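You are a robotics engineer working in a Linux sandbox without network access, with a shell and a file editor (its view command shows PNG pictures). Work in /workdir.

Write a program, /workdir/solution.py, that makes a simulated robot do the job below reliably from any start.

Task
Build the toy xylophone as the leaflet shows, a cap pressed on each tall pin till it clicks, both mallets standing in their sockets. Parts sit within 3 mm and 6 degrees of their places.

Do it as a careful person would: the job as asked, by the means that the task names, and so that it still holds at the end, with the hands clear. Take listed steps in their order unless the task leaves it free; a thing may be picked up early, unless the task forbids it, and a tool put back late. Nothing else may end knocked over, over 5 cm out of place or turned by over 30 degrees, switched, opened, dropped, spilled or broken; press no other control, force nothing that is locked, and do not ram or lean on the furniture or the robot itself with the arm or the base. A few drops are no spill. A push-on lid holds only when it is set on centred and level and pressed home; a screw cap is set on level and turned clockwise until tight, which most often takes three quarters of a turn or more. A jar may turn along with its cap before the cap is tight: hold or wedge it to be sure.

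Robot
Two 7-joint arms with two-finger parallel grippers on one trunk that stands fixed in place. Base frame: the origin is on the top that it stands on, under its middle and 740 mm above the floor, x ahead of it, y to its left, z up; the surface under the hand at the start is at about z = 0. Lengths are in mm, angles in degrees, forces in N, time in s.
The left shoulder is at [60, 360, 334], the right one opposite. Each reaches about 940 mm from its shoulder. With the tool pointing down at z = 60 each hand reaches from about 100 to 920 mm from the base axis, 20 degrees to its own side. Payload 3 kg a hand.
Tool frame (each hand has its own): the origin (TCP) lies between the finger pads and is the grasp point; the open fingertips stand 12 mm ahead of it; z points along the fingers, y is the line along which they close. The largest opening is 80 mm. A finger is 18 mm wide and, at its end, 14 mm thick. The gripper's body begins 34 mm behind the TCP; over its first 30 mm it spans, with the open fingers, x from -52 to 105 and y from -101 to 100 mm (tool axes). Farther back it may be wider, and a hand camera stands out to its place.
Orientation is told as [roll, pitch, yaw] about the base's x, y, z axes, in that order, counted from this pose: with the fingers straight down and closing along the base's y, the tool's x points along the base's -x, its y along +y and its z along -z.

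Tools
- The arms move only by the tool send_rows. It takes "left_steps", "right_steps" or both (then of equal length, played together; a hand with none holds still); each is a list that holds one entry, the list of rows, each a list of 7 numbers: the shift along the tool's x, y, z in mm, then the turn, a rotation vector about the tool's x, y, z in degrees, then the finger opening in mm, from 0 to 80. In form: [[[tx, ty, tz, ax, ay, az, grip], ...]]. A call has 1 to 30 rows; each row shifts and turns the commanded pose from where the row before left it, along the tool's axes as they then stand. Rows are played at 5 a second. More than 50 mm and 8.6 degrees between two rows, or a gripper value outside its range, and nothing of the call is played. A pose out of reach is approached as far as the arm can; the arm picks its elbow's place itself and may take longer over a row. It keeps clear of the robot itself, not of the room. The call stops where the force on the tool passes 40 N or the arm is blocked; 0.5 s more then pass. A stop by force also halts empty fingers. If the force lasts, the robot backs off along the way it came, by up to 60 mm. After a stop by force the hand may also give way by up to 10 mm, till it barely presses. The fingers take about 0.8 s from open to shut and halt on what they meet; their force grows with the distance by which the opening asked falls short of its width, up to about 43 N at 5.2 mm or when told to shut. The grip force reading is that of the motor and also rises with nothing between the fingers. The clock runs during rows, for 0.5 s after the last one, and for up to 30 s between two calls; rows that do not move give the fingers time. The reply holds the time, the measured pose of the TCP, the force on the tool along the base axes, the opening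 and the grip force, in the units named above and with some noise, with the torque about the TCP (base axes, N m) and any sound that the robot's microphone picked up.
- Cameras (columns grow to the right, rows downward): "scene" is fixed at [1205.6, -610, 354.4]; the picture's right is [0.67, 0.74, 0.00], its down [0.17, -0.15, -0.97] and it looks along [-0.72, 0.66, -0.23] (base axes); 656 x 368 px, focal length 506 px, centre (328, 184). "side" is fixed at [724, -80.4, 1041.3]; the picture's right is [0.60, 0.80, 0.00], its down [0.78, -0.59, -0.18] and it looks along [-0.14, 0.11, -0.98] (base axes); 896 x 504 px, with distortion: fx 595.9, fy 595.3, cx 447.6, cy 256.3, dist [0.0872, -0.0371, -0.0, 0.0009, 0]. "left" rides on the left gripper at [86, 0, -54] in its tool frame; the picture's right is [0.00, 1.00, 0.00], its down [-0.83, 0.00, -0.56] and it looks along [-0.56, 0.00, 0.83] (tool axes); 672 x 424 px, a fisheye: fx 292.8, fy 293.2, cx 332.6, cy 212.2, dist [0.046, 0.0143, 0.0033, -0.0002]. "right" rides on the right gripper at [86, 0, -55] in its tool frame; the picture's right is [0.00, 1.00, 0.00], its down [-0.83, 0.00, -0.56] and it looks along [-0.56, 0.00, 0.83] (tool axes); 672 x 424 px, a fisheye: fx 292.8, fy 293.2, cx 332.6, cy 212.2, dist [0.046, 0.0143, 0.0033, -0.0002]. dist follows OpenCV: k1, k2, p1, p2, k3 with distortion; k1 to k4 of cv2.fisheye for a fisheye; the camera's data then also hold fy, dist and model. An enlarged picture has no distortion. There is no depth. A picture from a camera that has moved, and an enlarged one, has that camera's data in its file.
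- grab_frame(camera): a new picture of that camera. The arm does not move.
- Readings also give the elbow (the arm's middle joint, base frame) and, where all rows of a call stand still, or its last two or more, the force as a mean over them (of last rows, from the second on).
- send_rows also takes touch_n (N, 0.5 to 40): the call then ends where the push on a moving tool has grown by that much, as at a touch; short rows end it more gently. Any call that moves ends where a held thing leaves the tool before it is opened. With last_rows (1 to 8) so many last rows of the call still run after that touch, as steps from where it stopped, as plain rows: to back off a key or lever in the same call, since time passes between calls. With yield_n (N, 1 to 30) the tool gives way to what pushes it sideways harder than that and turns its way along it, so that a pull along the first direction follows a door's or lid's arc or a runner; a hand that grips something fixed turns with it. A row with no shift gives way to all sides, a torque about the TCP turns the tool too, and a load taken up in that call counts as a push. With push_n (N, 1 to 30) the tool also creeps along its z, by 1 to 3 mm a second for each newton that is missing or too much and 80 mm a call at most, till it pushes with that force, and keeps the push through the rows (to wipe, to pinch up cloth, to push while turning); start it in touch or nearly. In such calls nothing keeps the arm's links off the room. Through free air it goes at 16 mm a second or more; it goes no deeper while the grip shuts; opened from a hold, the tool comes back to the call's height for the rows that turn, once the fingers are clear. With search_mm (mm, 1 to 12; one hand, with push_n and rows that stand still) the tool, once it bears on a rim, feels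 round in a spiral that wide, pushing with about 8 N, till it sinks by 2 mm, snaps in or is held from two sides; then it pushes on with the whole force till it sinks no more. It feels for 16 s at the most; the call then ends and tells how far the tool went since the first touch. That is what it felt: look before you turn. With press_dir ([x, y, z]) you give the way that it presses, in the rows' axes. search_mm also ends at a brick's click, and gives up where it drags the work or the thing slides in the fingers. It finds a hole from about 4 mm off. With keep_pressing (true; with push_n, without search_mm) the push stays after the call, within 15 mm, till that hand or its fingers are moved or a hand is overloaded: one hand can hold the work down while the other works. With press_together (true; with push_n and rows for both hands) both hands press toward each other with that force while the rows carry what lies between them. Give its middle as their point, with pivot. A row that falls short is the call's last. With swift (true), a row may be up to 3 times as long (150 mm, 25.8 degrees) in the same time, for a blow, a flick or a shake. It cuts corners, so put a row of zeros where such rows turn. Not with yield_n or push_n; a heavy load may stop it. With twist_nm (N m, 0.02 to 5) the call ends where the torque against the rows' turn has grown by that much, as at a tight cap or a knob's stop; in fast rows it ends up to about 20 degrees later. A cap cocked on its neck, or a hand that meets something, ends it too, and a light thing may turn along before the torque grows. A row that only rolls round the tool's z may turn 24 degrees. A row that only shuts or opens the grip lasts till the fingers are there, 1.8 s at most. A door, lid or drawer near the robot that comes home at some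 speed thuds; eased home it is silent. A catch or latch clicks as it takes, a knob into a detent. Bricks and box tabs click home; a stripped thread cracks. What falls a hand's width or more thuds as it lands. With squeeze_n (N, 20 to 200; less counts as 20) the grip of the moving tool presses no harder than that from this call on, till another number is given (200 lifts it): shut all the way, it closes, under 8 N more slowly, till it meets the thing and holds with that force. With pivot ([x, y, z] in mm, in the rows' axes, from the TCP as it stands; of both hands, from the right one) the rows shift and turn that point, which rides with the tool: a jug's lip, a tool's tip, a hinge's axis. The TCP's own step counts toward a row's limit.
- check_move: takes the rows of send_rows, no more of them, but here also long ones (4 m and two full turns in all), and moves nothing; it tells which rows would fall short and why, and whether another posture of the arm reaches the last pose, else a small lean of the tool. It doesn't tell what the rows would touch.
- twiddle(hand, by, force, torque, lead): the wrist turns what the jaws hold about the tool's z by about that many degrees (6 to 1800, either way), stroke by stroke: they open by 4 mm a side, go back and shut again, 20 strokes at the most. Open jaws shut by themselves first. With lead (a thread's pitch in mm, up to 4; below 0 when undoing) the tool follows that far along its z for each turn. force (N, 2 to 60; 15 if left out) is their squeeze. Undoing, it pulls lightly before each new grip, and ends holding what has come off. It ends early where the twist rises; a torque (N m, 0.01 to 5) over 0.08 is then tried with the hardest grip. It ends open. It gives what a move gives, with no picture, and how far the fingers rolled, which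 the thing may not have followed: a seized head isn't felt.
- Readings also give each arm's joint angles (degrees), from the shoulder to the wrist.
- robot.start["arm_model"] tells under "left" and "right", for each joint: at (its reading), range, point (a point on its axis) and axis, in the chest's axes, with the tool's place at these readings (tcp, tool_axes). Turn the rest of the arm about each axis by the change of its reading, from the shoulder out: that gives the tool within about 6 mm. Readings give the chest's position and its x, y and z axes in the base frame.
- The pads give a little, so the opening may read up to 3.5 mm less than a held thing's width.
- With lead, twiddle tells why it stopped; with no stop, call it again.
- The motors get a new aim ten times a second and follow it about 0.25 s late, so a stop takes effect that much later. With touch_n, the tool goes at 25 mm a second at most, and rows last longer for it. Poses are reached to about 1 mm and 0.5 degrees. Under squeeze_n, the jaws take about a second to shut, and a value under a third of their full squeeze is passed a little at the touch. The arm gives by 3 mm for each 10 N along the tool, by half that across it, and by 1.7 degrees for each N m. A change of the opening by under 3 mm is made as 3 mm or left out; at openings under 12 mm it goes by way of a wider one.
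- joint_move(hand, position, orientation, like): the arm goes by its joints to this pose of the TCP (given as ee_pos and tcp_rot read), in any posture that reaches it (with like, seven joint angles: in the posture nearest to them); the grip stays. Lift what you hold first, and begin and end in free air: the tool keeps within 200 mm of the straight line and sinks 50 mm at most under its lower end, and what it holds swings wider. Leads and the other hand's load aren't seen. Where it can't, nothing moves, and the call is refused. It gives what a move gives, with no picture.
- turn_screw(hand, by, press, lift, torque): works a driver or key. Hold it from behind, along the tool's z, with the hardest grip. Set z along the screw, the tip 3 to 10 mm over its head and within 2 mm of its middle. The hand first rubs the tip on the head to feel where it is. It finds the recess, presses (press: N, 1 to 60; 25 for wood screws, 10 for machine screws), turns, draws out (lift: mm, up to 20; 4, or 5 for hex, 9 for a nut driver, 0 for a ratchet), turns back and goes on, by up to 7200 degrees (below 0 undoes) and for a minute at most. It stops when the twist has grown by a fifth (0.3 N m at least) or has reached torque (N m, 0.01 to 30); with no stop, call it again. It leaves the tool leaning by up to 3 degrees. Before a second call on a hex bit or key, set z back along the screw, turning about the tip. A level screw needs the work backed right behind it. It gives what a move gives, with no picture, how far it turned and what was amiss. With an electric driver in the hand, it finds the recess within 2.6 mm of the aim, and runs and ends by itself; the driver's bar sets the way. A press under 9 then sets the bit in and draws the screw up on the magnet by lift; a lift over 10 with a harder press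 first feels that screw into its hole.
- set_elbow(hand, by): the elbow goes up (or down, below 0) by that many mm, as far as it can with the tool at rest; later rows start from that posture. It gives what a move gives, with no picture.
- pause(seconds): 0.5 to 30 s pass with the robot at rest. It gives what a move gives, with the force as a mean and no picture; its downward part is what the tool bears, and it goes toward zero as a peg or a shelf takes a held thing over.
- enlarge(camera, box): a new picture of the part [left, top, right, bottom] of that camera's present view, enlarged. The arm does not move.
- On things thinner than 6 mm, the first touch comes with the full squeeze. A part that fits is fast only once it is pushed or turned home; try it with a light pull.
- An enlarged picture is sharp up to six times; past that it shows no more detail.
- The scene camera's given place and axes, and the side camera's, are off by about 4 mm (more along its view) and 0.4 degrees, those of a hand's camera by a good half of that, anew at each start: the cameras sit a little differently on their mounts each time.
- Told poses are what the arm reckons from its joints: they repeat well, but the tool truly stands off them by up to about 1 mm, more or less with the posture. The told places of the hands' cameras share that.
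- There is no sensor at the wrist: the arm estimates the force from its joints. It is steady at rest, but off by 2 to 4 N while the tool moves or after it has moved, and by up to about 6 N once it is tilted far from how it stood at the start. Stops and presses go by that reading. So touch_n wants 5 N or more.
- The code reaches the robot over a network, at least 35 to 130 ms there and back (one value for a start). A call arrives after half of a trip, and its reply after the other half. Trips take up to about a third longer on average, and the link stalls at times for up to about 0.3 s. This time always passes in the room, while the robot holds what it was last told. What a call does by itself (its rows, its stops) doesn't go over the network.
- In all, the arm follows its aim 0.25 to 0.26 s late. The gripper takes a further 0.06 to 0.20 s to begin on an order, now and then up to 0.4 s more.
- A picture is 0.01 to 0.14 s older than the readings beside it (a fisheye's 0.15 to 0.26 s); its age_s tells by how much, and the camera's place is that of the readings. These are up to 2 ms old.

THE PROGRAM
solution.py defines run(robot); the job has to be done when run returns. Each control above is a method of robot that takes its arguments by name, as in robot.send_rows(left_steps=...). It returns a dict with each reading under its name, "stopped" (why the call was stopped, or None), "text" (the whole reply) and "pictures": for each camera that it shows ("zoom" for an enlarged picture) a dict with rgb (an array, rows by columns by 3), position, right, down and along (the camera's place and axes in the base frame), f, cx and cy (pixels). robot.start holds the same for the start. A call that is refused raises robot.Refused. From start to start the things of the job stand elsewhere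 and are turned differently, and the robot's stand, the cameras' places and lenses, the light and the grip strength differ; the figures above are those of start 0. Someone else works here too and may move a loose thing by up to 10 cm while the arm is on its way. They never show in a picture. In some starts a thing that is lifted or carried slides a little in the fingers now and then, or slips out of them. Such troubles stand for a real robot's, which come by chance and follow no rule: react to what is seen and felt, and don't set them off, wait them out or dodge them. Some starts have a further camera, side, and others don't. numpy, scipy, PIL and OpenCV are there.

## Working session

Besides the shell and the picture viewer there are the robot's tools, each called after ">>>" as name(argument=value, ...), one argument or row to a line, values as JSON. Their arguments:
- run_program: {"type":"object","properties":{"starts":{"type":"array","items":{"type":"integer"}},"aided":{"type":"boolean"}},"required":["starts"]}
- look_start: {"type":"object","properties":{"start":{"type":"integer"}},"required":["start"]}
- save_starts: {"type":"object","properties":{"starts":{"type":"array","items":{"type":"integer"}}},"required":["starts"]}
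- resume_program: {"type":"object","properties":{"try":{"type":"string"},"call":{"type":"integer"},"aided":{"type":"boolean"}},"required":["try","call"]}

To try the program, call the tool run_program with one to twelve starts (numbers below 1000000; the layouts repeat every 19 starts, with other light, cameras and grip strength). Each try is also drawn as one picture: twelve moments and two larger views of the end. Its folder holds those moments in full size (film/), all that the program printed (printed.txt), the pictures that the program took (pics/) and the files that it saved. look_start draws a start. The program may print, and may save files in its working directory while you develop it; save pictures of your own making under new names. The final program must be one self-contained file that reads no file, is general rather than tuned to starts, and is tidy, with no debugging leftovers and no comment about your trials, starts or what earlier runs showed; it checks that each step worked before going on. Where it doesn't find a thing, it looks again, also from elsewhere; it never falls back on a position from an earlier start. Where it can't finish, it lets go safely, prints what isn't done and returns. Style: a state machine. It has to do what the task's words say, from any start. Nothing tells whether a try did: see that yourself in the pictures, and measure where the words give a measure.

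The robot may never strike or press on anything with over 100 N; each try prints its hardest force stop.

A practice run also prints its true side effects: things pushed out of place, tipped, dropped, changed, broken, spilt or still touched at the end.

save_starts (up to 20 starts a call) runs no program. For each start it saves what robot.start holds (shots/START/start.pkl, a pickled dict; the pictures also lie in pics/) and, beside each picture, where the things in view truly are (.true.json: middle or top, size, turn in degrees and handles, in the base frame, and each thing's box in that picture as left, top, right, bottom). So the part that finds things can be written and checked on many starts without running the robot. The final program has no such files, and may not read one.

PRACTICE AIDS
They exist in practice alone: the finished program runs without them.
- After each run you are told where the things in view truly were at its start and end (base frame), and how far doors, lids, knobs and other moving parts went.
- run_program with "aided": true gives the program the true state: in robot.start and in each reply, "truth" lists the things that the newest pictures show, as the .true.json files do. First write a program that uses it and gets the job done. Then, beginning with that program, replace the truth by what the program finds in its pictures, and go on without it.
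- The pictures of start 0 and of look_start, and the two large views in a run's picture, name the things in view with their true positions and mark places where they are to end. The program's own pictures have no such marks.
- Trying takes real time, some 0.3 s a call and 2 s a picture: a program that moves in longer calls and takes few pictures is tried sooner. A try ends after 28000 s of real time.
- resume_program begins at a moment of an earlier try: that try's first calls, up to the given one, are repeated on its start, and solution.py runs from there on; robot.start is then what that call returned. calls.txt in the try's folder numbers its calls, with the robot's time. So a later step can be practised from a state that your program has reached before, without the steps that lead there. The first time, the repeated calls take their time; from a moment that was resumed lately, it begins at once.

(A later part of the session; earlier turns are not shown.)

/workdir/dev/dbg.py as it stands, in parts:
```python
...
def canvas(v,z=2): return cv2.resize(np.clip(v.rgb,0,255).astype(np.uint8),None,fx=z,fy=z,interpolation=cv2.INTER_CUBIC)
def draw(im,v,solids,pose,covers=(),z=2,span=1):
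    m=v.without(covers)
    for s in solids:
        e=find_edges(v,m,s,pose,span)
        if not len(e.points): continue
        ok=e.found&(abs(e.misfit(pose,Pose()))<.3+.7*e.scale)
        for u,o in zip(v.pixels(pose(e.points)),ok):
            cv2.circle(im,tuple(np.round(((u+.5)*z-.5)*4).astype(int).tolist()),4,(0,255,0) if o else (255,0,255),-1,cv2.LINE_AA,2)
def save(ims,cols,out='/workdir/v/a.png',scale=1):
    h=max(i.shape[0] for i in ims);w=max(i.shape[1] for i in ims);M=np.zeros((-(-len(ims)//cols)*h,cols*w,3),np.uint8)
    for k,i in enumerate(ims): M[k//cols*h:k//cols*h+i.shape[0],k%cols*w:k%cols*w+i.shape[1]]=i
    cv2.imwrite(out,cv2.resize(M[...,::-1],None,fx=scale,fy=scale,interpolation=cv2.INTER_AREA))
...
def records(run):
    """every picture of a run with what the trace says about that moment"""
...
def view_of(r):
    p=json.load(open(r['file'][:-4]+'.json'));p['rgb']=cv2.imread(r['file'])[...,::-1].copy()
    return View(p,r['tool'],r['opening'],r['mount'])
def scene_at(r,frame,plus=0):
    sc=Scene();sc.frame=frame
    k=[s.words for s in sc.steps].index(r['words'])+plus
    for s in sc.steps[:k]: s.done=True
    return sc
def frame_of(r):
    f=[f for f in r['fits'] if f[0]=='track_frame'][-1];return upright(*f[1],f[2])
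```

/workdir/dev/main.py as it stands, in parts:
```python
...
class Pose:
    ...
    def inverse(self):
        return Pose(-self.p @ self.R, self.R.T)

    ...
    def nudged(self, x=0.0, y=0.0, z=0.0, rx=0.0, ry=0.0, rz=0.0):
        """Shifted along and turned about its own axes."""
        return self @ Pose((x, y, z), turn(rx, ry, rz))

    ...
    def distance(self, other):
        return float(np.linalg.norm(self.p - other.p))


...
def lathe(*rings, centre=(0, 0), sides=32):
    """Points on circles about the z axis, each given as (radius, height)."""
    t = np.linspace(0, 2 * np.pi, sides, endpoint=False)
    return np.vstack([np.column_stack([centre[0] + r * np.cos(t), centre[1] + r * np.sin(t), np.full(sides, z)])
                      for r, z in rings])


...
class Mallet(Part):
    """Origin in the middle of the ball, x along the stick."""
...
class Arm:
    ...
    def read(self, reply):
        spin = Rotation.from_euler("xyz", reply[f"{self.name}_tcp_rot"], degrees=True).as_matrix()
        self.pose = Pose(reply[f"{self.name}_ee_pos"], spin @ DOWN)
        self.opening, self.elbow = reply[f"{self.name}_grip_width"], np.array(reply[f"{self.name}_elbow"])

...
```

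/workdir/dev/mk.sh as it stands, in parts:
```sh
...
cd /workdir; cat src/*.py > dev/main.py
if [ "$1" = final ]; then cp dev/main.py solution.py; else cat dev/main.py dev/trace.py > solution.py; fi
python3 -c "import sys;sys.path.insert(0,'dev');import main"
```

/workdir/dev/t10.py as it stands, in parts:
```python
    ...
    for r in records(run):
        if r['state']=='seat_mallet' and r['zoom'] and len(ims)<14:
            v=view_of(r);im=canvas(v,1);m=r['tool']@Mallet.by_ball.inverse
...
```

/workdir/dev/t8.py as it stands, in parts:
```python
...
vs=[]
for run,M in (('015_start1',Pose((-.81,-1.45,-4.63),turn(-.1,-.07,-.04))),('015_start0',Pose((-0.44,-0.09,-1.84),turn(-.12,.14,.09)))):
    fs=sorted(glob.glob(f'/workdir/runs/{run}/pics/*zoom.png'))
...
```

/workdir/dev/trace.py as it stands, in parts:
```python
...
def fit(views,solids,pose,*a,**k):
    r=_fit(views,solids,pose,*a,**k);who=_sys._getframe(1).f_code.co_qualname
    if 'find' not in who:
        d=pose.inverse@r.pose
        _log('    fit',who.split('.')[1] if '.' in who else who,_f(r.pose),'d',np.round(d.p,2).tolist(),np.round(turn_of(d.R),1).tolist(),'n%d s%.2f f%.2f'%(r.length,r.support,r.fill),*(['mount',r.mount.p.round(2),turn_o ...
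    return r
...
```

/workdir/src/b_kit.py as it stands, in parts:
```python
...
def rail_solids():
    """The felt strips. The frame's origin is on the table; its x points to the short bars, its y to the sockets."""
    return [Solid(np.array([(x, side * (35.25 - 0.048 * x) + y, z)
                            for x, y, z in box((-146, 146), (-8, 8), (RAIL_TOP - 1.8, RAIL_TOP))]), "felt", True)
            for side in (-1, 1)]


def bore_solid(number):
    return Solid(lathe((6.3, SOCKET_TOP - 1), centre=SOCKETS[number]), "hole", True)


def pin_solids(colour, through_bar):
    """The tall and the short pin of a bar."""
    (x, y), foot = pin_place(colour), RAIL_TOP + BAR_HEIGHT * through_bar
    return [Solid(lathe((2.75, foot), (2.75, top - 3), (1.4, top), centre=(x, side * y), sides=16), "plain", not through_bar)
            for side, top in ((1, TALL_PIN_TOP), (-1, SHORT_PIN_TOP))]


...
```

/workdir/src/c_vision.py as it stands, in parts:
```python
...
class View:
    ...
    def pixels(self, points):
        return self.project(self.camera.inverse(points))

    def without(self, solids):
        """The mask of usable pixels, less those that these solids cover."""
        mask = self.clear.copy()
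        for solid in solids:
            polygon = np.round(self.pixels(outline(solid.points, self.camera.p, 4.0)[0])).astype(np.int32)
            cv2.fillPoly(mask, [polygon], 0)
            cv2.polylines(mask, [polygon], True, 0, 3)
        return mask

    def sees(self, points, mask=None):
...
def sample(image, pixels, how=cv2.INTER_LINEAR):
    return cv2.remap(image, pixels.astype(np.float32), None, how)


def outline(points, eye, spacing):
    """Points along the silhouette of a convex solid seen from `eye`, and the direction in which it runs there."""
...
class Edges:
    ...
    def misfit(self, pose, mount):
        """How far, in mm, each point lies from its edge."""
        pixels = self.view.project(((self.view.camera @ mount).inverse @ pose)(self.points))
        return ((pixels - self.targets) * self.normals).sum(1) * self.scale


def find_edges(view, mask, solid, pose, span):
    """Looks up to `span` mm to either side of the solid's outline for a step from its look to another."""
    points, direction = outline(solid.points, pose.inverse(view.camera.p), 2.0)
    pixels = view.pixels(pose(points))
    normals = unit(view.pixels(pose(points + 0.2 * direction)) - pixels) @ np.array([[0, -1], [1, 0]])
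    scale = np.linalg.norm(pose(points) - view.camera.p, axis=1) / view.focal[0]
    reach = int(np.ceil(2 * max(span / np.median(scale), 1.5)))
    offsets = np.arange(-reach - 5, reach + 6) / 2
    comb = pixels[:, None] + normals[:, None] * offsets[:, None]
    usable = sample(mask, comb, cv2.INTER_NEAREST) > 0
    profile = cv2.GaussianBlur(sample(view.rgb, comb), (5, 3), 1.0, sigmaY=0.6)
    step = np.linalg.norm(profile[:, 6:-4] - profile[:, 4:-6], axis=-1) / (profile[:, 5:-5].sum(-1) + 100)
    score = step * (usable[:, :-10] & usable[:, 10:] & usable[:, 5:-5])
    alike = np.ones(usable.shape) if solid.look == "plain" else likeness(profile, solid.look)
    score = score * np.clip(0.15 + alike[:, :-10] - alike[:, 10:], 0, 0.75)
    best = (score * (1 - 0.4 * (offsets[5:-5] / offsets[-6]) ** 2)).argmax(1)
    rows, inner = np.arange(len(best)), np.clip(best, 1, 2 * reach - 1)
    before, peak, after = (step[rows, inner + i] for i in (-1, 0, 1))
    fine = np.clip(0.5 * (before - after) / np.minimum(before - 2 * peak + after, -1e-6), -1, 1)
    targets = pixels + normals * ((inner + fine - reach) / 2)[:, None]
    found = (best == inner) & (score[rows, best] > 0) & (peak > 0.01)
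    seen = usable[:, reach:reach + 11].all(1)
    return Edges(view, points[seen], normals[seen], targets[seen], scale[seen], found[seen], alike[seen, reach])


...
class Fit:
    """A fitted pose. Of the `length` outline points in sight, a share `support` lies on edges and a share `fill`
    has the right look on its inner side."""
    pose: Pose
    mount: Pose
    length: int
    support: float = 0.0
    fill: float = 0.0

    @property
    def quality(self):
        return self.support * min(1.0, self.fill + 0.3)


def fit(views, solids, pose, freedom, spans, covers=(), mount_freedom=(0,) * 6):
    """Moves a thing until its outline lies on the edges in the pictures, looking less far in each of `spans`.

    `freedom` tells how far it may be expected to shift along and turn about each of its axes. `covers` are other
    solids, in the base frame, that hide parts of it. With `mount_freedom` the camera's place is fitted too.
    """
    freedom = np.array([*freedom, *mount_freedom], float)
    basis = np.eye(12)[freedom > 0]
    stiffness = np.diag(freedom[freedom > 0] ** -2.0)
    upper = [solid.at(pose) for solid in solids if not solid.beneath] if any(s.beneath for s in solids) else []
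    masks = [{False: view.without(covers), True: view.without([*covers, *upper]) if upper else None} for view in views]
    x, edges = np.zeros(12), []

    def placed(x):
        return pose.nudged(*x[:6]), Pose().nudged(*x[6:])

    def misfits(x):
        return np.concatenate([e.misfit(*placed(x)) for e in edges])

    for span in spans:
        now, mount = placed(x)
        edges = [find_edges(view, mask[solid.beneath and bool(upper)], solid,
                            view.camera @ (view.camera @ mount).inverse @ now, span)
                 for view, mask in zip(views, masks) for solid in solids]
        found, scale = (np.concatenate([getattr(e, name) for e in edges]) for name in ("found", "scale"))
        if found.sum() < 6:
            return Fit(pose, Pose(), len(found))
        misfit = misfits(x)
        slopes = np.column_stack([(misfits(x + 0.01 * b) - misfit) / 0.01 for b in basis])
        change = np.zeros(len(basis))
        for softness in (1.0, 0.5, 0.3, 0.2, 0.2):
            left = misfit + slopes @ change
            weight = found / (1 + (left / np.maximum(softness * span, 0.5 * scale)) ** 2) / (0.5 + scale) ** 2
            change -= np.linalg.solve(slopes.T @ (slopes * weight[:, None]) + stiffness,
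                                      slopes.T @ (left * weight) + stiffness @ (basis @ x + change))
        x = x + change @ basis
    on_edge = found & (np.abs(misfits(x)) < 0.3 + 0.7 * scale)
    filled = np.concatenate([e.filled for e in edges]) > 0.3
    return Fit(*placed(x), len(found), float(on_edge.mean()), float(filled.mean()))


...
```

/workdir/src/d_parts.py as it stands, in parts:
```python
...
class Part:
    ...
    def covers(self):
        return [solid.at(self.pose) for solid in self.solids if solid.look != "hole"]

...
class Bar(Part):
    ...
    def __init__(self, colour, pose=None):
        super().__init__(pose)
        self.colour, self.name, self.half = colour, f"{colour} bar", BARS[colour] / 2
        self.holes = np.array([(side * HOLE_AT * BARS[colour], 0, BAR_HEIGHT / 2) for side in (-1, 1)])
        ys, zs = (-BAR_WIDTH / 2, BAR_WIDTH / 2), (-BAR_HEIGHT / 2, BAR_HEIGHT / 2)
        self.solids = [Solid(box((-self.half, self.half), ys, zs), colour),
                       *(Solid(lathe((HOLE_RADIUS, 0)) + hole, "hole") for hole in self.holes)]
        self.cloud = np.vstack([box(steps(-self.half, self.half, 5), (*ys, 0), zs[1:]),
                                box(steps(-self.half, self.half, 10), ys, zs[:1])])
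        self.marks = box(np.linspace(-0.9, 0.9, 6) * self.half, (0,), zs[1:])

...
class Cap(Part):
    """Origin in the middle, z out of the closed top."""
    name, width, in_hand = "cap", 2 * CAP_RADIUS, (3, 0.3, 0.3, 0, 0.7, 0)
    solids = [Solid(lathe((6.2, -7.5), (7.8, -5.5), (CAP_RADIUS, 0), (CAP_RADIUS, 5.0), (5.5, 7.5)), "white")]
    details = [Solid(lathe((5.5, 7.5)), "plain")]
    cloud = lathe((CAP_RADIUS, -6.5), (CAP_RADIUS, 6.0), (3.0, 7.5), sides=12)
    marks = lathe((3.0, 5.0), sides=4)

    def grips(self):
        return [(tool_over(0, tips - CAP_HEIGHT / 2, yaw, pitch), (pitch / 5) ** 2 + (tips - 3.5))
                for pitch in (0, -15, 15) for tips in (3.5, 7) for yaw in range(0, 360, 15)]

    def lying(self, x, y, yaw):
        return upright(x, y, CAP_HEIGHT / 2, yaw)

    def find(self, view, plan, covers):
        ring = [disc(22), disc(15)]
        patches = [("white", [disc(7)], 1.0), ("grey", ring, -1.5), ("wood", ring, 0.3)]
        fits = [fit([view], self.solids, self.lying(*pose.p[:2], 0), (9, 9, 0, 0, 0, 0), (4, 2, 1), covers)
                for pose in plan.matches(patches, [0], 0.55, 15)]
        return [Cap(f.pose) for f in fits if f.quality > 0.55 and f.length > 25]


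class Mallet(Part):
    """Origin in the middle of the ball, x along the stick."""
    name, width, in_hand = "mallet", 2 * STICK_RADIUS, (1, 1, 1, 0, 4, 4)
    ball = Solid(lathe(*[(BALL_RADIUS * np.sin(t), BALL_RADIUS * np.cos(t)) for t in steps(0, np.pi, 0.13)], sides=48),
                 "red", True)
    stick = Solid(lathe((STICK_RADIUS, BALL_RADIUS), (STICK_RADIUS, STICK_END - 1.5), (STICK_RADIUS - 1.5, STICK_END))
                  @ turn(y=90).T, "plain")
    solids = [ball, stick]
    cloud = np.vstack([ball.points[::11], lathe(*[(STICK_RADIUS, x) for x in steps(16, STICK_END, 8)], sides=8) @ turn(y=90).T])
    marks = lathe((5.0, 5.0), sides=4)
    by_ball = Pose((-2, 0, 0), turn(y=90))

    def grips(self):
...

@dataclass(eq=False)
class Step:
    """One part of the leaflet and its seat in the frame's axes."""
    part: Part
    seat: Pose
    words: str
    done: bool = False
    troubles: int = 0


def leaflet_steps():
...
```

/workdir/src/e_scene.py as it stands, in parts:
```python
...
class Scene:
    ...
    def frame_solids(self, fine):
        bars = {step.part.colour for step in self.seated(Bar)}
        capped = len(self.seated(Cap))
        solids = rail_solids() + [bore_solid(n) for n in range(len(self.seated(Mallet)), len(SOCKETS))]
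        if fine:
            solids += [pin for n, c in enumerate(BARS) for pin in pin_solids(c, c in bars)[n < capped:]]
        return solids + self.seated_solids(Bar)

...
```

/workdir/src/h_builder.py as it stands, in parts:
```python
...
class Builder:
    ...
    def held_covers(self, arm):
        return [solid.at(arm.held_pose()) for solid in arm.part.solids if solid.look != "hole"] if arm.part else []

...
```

```bash
cd /workdir && python3 - <<'E'
import re
def sub(f,a,b,n=1):
    s=open(f).read();assert s.count(a)>=1,(f,a);open(f,'w').write(s.replace(a,b) if n==0 else s.replace(a,b,n))
k='src/b_kit.py'
sub(k,'''@dataclass
class Solid:
    """A convex piece of a thing and how it stands out in a picture; `beneath` if the thing's other pieces hide it."""
    points: np.ndarray
    look: str
    beneath: bool = False

    def at(self, pose):
        return Solid(pose(self.points), self.look, self.beneath)
''','''MARK, ABOVE, BODY, BELOW, BOTTOM = range(5)


@dataclass
class Solid:
    """A convex piece of a thing and how it stands out in a picture. It hides pieces of later layers, unless it is a mark."""
    points: np.ndarray
    look: str
    layer: int = BODY

    def at(self, pose):
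        return Solid(pose(self.points), self.look, self.layer)
''')
sub(k,'"felt", True)','"felt", BOTTOM)')
sub(k,'"hole", True)','"hole", BOTTOM)')
sub(k,'''    return [Solid(lathe((2.75, foot), (2.75, top - 3), (1.4, top), centre=(x, side * y), sides=16), "plain", not through_bar)
''','''    return [Solid(lathe((2.75, foot), (2.75, top - 3), (1.4, top), centre=(x, side * y), sides=16), "plain",
                  ABOVE if through_bar else BELOW)
''')
v='src/c_vision.py'
sub(v,'''    def without(self, solids):
        """The mask of usable pixels, less those that these solids cover."""
        mask = self.clear.copy()
        for solid in solids:
            polygon = np.round(self.pixels(outline(solid.points, self.camera.p, 4.0)[0])).astype(np.int32)
            cv2.fillPoly(mask, [polygon], 0)
            cv2.polylines(mask, [polygon], True, 0, 3)
        return mask
''','''    def paint(self, image, solid, value):
        polygon = np.round(self.pixels(outline(solid.points, self.camera.p, 4.0)[0])).astype(np.int32)
        cv2.fillPoly(image, [polygon], value)
        cv2.polylines(image, [polygon], True, value, 3)

    def without(self, solids):
        """The mask of usable pixels, less those that these solids cover."""
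        mask = self.clear.copy()
        for solid in solids:
            self.paint(mask, solid, 0)
        return mask

    def ranking(self, solids, covers):
        """Numbers solids from front to back. Returns a picture of the foremost number at each pixel, and the numbers."""
        order = sorted(solids, key=lambda s: (s.layer, np.linalg.norm(s.points.mean(0) - self.camera.p)), reverse=True)
        ranks, foremost = {id(s): len(order) - i for i, s in enumerate(order)}, np.full(self.clear.shape, 255, np.uint8)
        for solid in order[1:]:
            if solid.layer != MARK:
                self.paint(foremost, solid, ranks[id(solid)])
        return foremost * self.without(covers), [ranks[id(s)] for s in solids]
''')
sub(v,'def find_edges(view, mask, solid, pose, span):','def find_edges(view, foremost, rank, solid, pose, span):')
sub(v,'usable = sample(mask, comb, cv2.INTER_NEAREST) > 0\n    profile','usable = sample(foremost, comb, cv2.INTER_NEAREST) >= rank\n    profile')
sub(v,'''    upper = [solid.at(pose) for solid in solids if not solid.beneath] if any(s.beneath for s in solids) else []
    masks = [{False: view.without(covers), True: view.without([*covers, *upper]) if upper else None} for view in views]
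''','''    rankings = [view.ranking([solid.at(pose) for solid in solids], covers) for view in views]
''')
sub(v,'''        edges = [find_edges(view, mask[solid.beneath and bool(upper)], solid,
                            view.camera @ (view.camera @ mount).inverse @ now, span)
                 for view, mask in zip(views, masks) for solid in solids]
''','''        edges = [find_edges(view, foremost, rank, solid, view.camera @ (view.camera @ mount).inverse @ now, span)
                 for view, (foremost, ranks) in zip(views, rankings) for solid, rank in zip(solids, ranks)]
''')
sub(v,'''    return Fit(*placed(x), len(found), float(on_edge.mean()), float(filled.mean()))
''','''    sides = np.concatenate([4 * n + e.sides() for n, e in enumerate(edges)])
    counts = np.bincount(sides)
    balance = (np.bincount(sides, on_edge)[counts >= 3] / counts[counts >= 3]).sum() / max((counts >= 3).sum(), 1)
    return Fit(*placed(x), len(found), float(on_edge.mean()), float(filled.mean()), float(balance))
''')
sub(v,'''        return ((pixels - self.targets) * self.normals).sum(1) * self.scale
''','''        return ((pixels - self.targets) * self.normals).sum(1) * self.scale

    def sides(self):
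        """For each point, which of the four sides of the outline it lies on in the picture."""
        return np.round(np.arctan2(*self.normals.T) / (np.pi / 2)).astype(int) % 4
''')
sub(v,'''    has the right look on its inner side."""''','''    has the right look on its inner side. `balance` is the support when each side of each piece counts the same."""''')
sub(v,'''    fill: float = 0.0
''','''    fill: float = 0.0
    balance: float = 0.0
''')
p='src/d_parts.py'
sub(p,'+ hole, "hole")','+ hole, "hole", MARK)')
sub(p,'Solid(lathe((5.5, 7.5)), "plain")','Solid(lathe((5.5, 7.5)), "plain", MARK)')
sub(p,'"red", True)','"red", BELOW)')
sub(p,'if solid.look != "hole"]','if solid.layer != MARK]')
sub('src/e_scene.py','if solid.look != "hole"]','if solid.layer != MARK]')
sub('src/h_builder.py','if solid.look != "hole"]','if solid.layer != MARK]')
sub('dev/dbg.py','''    m=v.without(covers)
    for s in solids:
        e=find_edges(v,m,s,pose,span)''','''    m,rk=v.ranking([s.at(pose) for s in solids],covers)
    for s,k in zip(solids,rk):
        e=find_edges(v,m,k,s,pose,span)''')
sub('dev/trace.py',"'n%d s%.2f f%.2f'%(r.length,r.support,r.fill)","'n%d s%.2f f%.2f b%.2f'%(r.length,r.support,r.fill,r.balance)")
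E
dev/mk.sh; cat dev/t9.py; cat > dev/t11.py <<'E'
from dbg import *
import collections
S=collections.defaultdict(list);worst=[]
for run in sys.argv[1:]:
    for r in records(run):
        if r['zoom'] or not any(f[0]=='track_frame' for f in r['fits']) or not r['state'].startswith('check'): continue
        old=[f for f in r['fits'] if f[0]=='track_frame'][-1]
        sc=scene_at(r,frame_of(r));v=view_of(r)
        f=fit([v],sc.frame_solids(True),sc.frame,(3,3,0,0,0,2),(2.5,1.5,1,.8),sc.covers((Cap,Mallet)))
        S[run,r['state']].append((old[3],f.support,f.pose.distance(sc.frame)));worst.append((f.support,run,r))
for k,a in S.items():
    a=np.array(a);print(k,len(a),'old min/mean',a[:,0].min(),a[:,0].mean().round(2),'new',a[:,1].min().round(2),a[:,1].mean().round(2),'shift',a[:,2].max().round(2))
ims=[]
for s,run,r in sorted(worst,key=lambda w:w[0])[:2]:
    sc=scene_at(r,frame_of(r));v=view_of(r);im=canvas(v);draw(im,v,sc.frame_solids(True),sc.frame,sc.covers((Cap,Mallet)));ims.append(im);print(s,run,r['call'])
save(ims,1)
E
cd dev && python3 t11.py 016_start2 016_start3 016_start4 016_start5 016_start6
```

```text
from dbg import *
ims=[]
for run in('016_start2','016_start3','016_start4','016_start6'):
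    R=records(run)
    for a,b in zip(R,R[1:]):
        if a['state']=='seat_cap' and a['zoom'] and any('touch_n' in l for l in b['after']):
            v=view_of(a);F=frame_of(b);c=a['words'].split()[4]
            pin=pin_solids(c,True)[0];cap=Cap(Pose(a['fits'][-1][1]))
            f=fit([v],[pin],F,(1.5,1.5,0,0,0,0),(2,1.2,.7,.5),cap.covers())
            l=[l for l in b['after'] if 'touch_n' in l][0];p=np.array(ast.literal_eval(re.search(r'-> (\[.*?\])',l).group(1)))
            capxy=p+cap.pose.p-a['tool'].p;pp=np.r_[pin_place(c),0]
            e0=(capxy-F(pp))@a['tool'].R;e1=(capxy-f.pose(pp))@a['tool'].R
            print(run[-1],c[:3],a['arm'][0],'z%.1f'%capxy[2],'frame',e0[:2].round(1),'pin',e1[:2].round(1),'n%d s%.2f'%(f.length,f.support))
            if len(ims)<24 and run[-1] in '34':
                im=canvas(v,2);draw(im,v,[pin],f.pose,cap.covers(),z=2,span=.5);u=(v.pixels(F(pp+(0,0,46)))*2).astype(int);ims.append(im[u[1]-60:u[1]+60,u[0]-60:u[0]+60])
r=[r for r in records('016_start4') if r['call']==662][0];v=view_of(r);i1=canvas(v,1)
r=[r for r in records('016_start5') if r['call']==607][0];v=view_of(r);F=frame_of(r);sc=scene_at(r,F);i2=canvas(v,1);draw(i2,v,sc.frame_solids(True),F,sc.covers((Cap,)),z=1)
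save(ims,12);A=cv2.imread('/workdir/v/a.png')[...,::-1];save([i1,i2],2);B=cv2.imread('/workdir/v/a.png')[...,::-1]
W=max(A.shape[1],B.shape[1]);cv2.imwrite('/workdir/v/a.png',np.vstack([np.pad(x,((0,0),(0,W-x.shape[1]),(0,0))) for x in(A,B)])[...,::-1])
('016_start2', 'check_bar') 8 old min/mean 0.8 0.86 new 0.85 0.88 shift 0.1
('016_start2', 'check_cap') 8 old min/mean 0.76 0.86 new 0.86 0.89 shift 0.07
('016_start2', 'check_mallet') 2 old min/mean 0.74 0.8 new 0.75 0.8 shift 0.04
('016_start3', 'check_bar') 8 old min/mean 0.74 0.82 new 0.81 0.84 shift 0.09
('016_start3', 'check_cap') 8 old min/mean 0.71 0.78 new 0.77 0.81 shift 0.22
('016_start3', 'check_mallet') 2 old min/mean 0.77 0.8 new 0.77 0.81 shift 0.04
('016_start4', 'check_bar') 8 old min/mean 0.68 0.77 new 0.72 0.79 shift 0.13
('016_start4', 'check_cap') 8 old min/mean 0.76 0.8 new 0.78 0.83 shift 0.1
('016_start4', 'check_mallet') 2 old min/mean 0.78 0.8 new 0.77 0.79 shift 0.05
('016_start5', 'check_bar') 8 old min/mean 0.63 0.8 new 0.69 0.82 shift 0.16
('016_start5', 'check_cap') 8 old min/mean 0.53 0.73 new 0.59 0.77 shift 0.2
('016_start6', 'check_bar') 8 old min/mean 0.8 0.84 new 0.83 0.85 shift 0.16
('016_start6', 'check_cap') 8 old min/mean 0.74 0.81 new 0.75 0.83 shift 0.13
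('016_start6', 'check_mallet') 2 old min/mean 0.81 0.85 new 0.82 0.85 shift 0.04
0.586489252814739 016_start5 436
0.6348314606741573 016_start5 607
```

View /workdir/v/a.png

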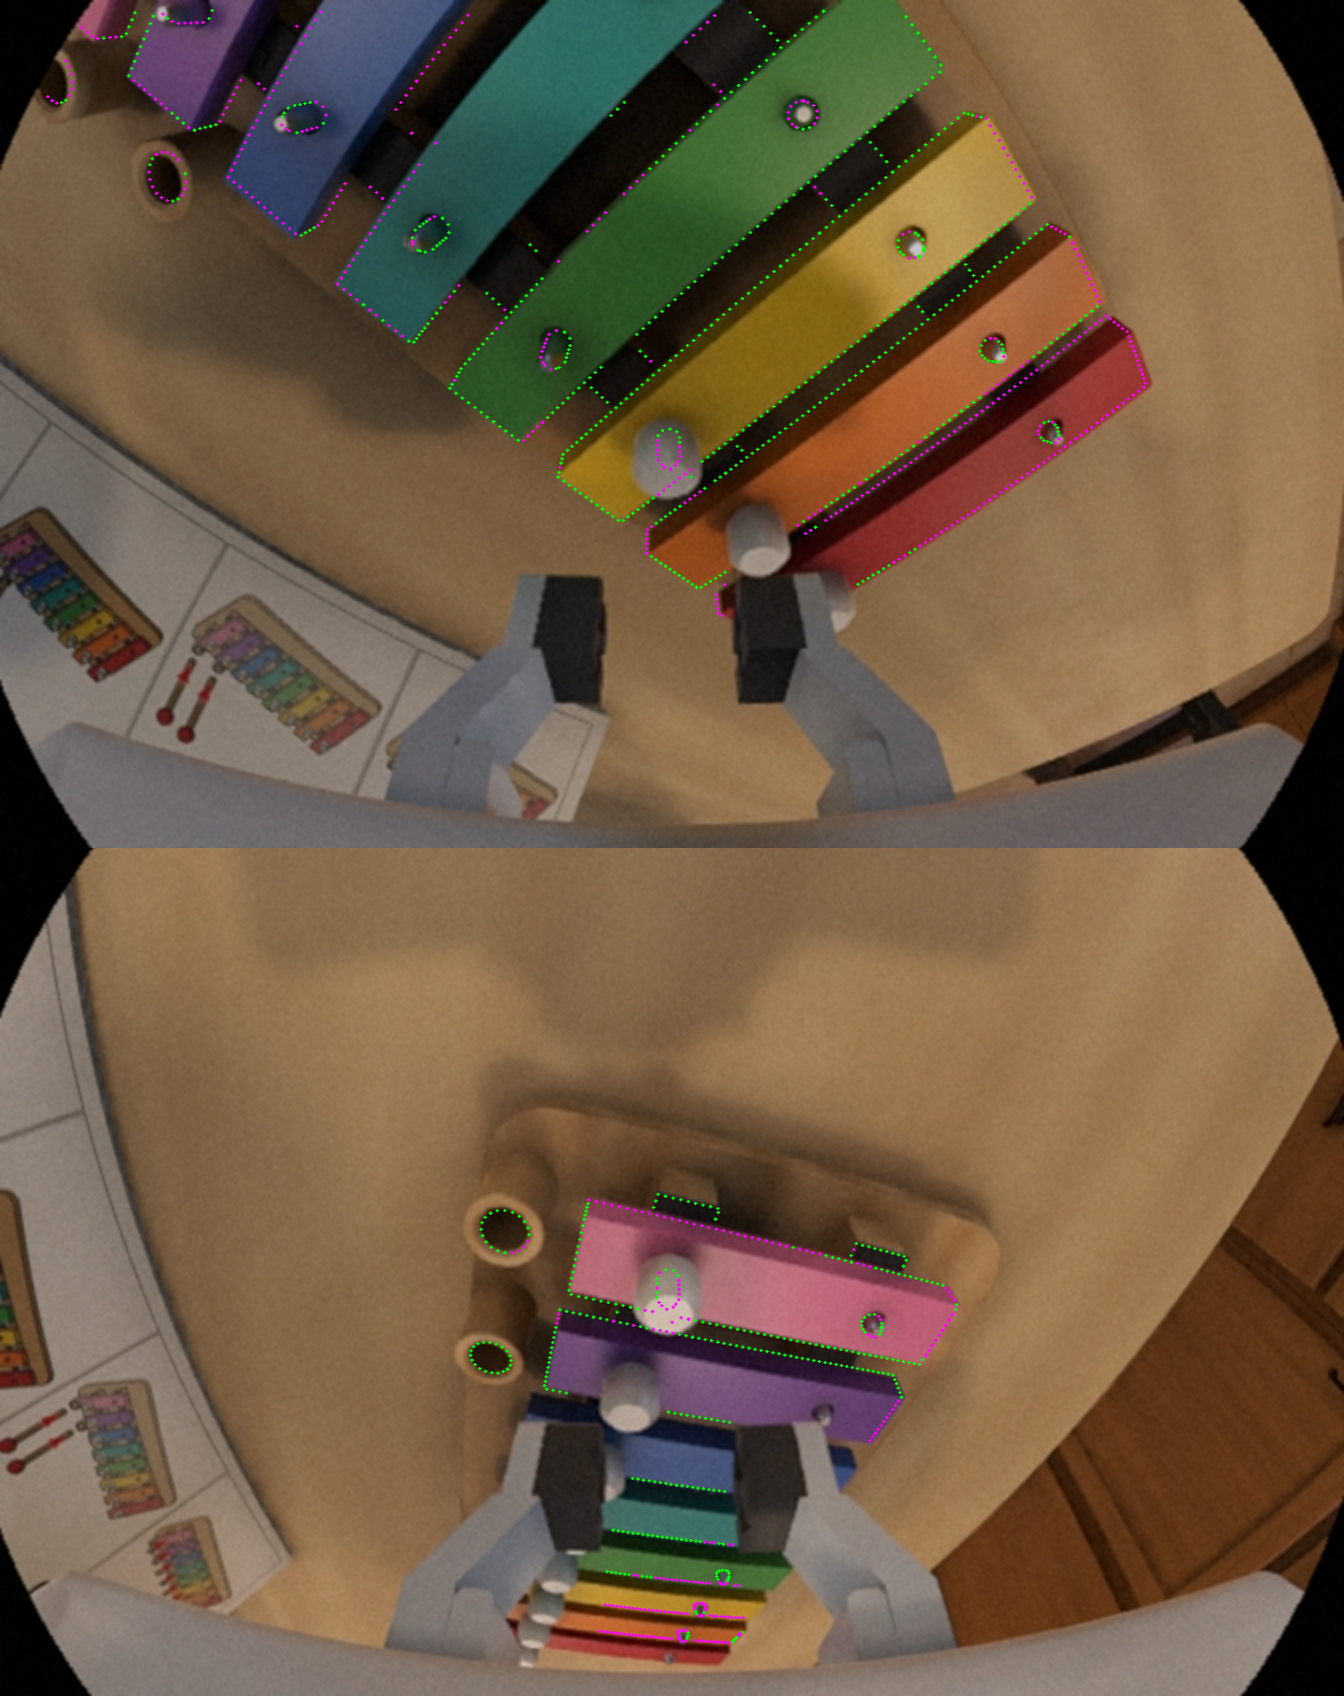

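```bash
cd /workdir/dev && cat > t12.py <<'E'
from dbg import *
ims=[]
for run in('016_start4','016_start2','016_start3','016_start6','015_start0','015_start1'):
    for r in records(run):
        if r['state']=='seat_mallet' and r['zoom']:
            v=view_of(r);T=r['tool'];pose=T@Mallet.by_ball.inverse;pinch=T.nudged(z=4)
            out=[]
            for lean in(0,-3,3,-7,7,-11,11,-15,15):
                f=fit([v],Mallet.solids,pinch.nudged(ry=lean)@pinch.inverse@pose,(3,1,3,0,4,2),(4,2.5,1.5,.8,.5))
                ax=(T.inverse@f.pose).R[:,0];out.append((np.degrees(np.arctan2(ax[0],ax[2])),f.support,f.balance,f))
            print(run[-1],r['call'],' '.join('%.1f:%.2f/%.2f'%o[:3] for o in sorted(out,key=lambda o:o[0])))
            f=max(out,key=lambda o:o[2])[3]
            if len(ims)<14:
                im=canvas(v,1);draw(im,v,Mallet.solids,f.pose,z=1,span=.5);cv2.putText(im,run[-1]+' %d'%r['call'],(240,30),0,.6,(255,255,0),2);ims.append(im[:,226:446])
save(ims,7)
E
python3 t12.py
```

```text
4 644 -2.9:0.91/0.71 -2.4:0.92/0.76 -2.1:0.92/0.73 -0.8:0.93/0.84 -0.7:0.93/0.84 -0.6:0.93/0.84 -0.5:0.93/0.82 -0.2:0.88/0.70 0.0:0.83/0.63
4 647 -6.7:0.85/0.71 -6.5:0.84/0.69 -6.5:0.87/0.72 -4.2:0.82/0.65 -3.1:0.80/0.62 -0.7:0.80/0.84 6.3:0.62/0.59 10.2:0.61/0.61 15.6:0.57/0.69
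4 650 -6.5:0.81/0.72 -6.2:0.80/0.71 -3.7:0.82/0.67 -0.3:0.81/0.80 -0.3:0.81/0.80 1.3:0.75/0.72 5.1:0.57/0.68 8.3:0.56/0.55 14.8:0.61/0.74
4 696 -2.7:0.90/0.72 -2.5:0.90/0.73 -2.1:0.90/0.74 -1.4:0.93/0.87 -1.4:0.93/0.87 -1.3:0.93/0.87 -1.3:0.94/0.87 -1.2:0.94/0.87 -1.1:0.94/0.87
4 699 -5.4:0.81/0.63 -4.9:0.73/0.61 -2.1:0.85/0.76 -1.0:0.87/0.85 -0.9:0.86/0.82 0.1:0.85/0.79 7.2:0.61/0.66 9.6:0.60/0.74 14.9:0.59/0.75
4 702 -5.1:0.86/0.66 -4.7:0.88/0.72 -3.9:0.86/0.67 -1.6:0.86/0.79 0.4:0.88/0.85 5.3:0.63/0.68 9.4:0.53/0.68 11.3:0.53/0.61 15.6:0.55/0.59
4 705 -14.9:0.39/0.60 -13.7:0.37/0.66 -9.2:0.40/0.67 -5.7:0.50/0.68 -0.2:0.48/0.67 0.7:0.43/0.65 7.0:0.42/0.63 8.1:0.42/0.62 14.8:0.46/0.74
4 717 -15.3:0.38/0.62 -13.0:0.40/0.57 -8.3:0.48/0.60 -4.3:0.50/0.63 0.3:0.53/0.71 2.2:0.61/0.74 6.2:0.50/0.49 8.8:0.55/0.68 16.5:0.52/0.73
4 720 -16.1:0.41/0.65 -10.0:0.43/0.58 -8.6:0.44/0.59 -3.5:0.47/0.56 -1.8:0.48/0.60 0.6:0.50/0.68 6.1:0.57/0.66 13.8:0.58/0.71 14.3:0.48/0.72
4 730 -14.5:0.41/0.34 -12.5:0.35/0.36 -6.1:0.42/0.55 -1.1:0.36/0.32 1.1:0.45/0.53 2.1:0.39/0.36 8.2:0.41/0.43 14.5:0.52/0.61 15.3:0.51/0.68
4 733 -16.1:0.29/0.42 -14.6:0.29/0.44 -9.3:0.36/0.54 -1.6:0.35/0.39 -0.7:0.36/0.42 5.1:0.39/0.47 5.2:0.33/0.44 12.8:0.44/0.61 14.2:0.47/0.63
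2 650 -1.7:0.90/0.79 -0.8:0.94/0.87 -0.7:0.94/0.87 -0.7:0.94/0.87 -0.7:0.94/0.87 -0.6:0.94/0.87 -0.6:0.94/0.87 -0.5:0.94/0.87 14.2:0.45/0.67
2 653 -0.6:0.94/0.91 -0.6:0.93/0.88 -0.5:0.93/0.88 -0.5:0.93/0.88 -0.5:0.93/0.88 0.9:0.89/0.82 4.3:0.72/0.57 9.6:0.60/0.57 12.5:0.58/0.63
2 701 -0.8:0.88/0.78 -0.7:0.89/0.83 -0.6:0.89/0.83 -0.5:0.90/0.83 -0.5:0.90/0.83 -0.4:0.90/0.83 4.8:0.58/0.64 7.4:0.53/0.68 12.6:0.47/0.65
2 704 -0.5:0.92/0.84 -0.4:0.92/0.84 -0.3:0.93/0.84 -0.2:0.92/0.84 -0.1:0.92/0.84 1.6:0.93/0.86 6.8:0.66/0.72 8.1:0.65/0.67 11.1:0.68/0.76
3 1197 -1.8:0.91/0.77 -1.6:0.91/0.77 -0.7:0.94/0.87 -0.7:0.94/0.87 -0.7:0.94/0.87 -0.6:0.94/0.87 -0.6:0.94/0.87 -0.5:0.94/0.87 -0.4:0.94/0.87
3 1200 -0.7:0.93/0.86 -0.6:0.92/0.86 -0.6:0.93/0.86 -0.5:0.92/0.86 -0.5:0.93/0.86 0.3:0.90/0.83 6.4:0.67/0.69 10.1:0.69/0.72 13.9:0.68/0.72
3 1434 -4.8:0.85/0.56 -4.5:0.88/0.67 -3.8:0.88/0.70 -0.7:0.85/0.68 -0.4:0.90/0.83 -0.4:0.90/0.83 -0.3:0.91/0.86 -0.2:0.90/0.83 -0.1:0.90/0.83
3 1437 -1.3:0.92/0.76 -0.9:0.90/0.70 -0.7:0.90/0.70 -0.3:0.93/0.85 -0.2:0.93/0.85 2.2:0.94/0.85 7.4:0.57/0.66 12.3:0.63/0.72 14.0:0.61/0.67
6 730 -2.8:0.85/0.56 -1.8:0.90/0.70 -1.4:0.91/0.71 -0.8:0.94/0.85 -0.8:0.94/0.85 -0.7:0.94/0.85 -0.7:0.94/0.85 -0.6:0.94/0.85 15.0:0.45/0.54
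6 733 -2.1:0.90/0.74 -1.7:0.90/0.73 -1.1:0.90/0.70 -0.6:0.93/0.87 -0.6:0.93/0.87 -0.5:0.93/0.87 6.5:0.62/0.63 8.0:0.59/0.64 14.4:0.51/0.67
6 776 -1.3:0.90/0.70 -0.6:0.93/0.85 -0.5:0.93/0.85 -0.5:0.93/0.85 -0.4:0.93/0.85 -0.4:0.93/0.85 -0.3:0.93/0.85 -0.2:0.93/0.85 -0.1:0.93/0.84
6 779 -2.8:0.77/0.66 -1.6:0.89/0.73 -1.2:0.90/0.73 -0.0:0.93/0.84 0.1:0.92/0.84 0.3:0.88/0.67 5.3:0.58/0.61 8.4:0.56/0.52 12.8:0.54/0.55
0 612 -6.0:0.75/0.65 -3.6:0.79/0.61 -2.8:0.79/0.66 -2.2:0.78/0.66 -1.1:0.74/0.59 -0.6:0.81/0.77 -0.4:0.70/0.50 0.2:0.69/0.51 10.4:0.50/0.35
0 615 -5.0:0.88/0.65 -4.3:0.77/0.66 -0.5:0.89/0.83 -0.4:0.90/0.85 -0.4:0.90/0.85 2.7:0.87/0.82 2.9:0.85/0.77 3.4:0.81/0.62 8.5:0.57/0.55
```

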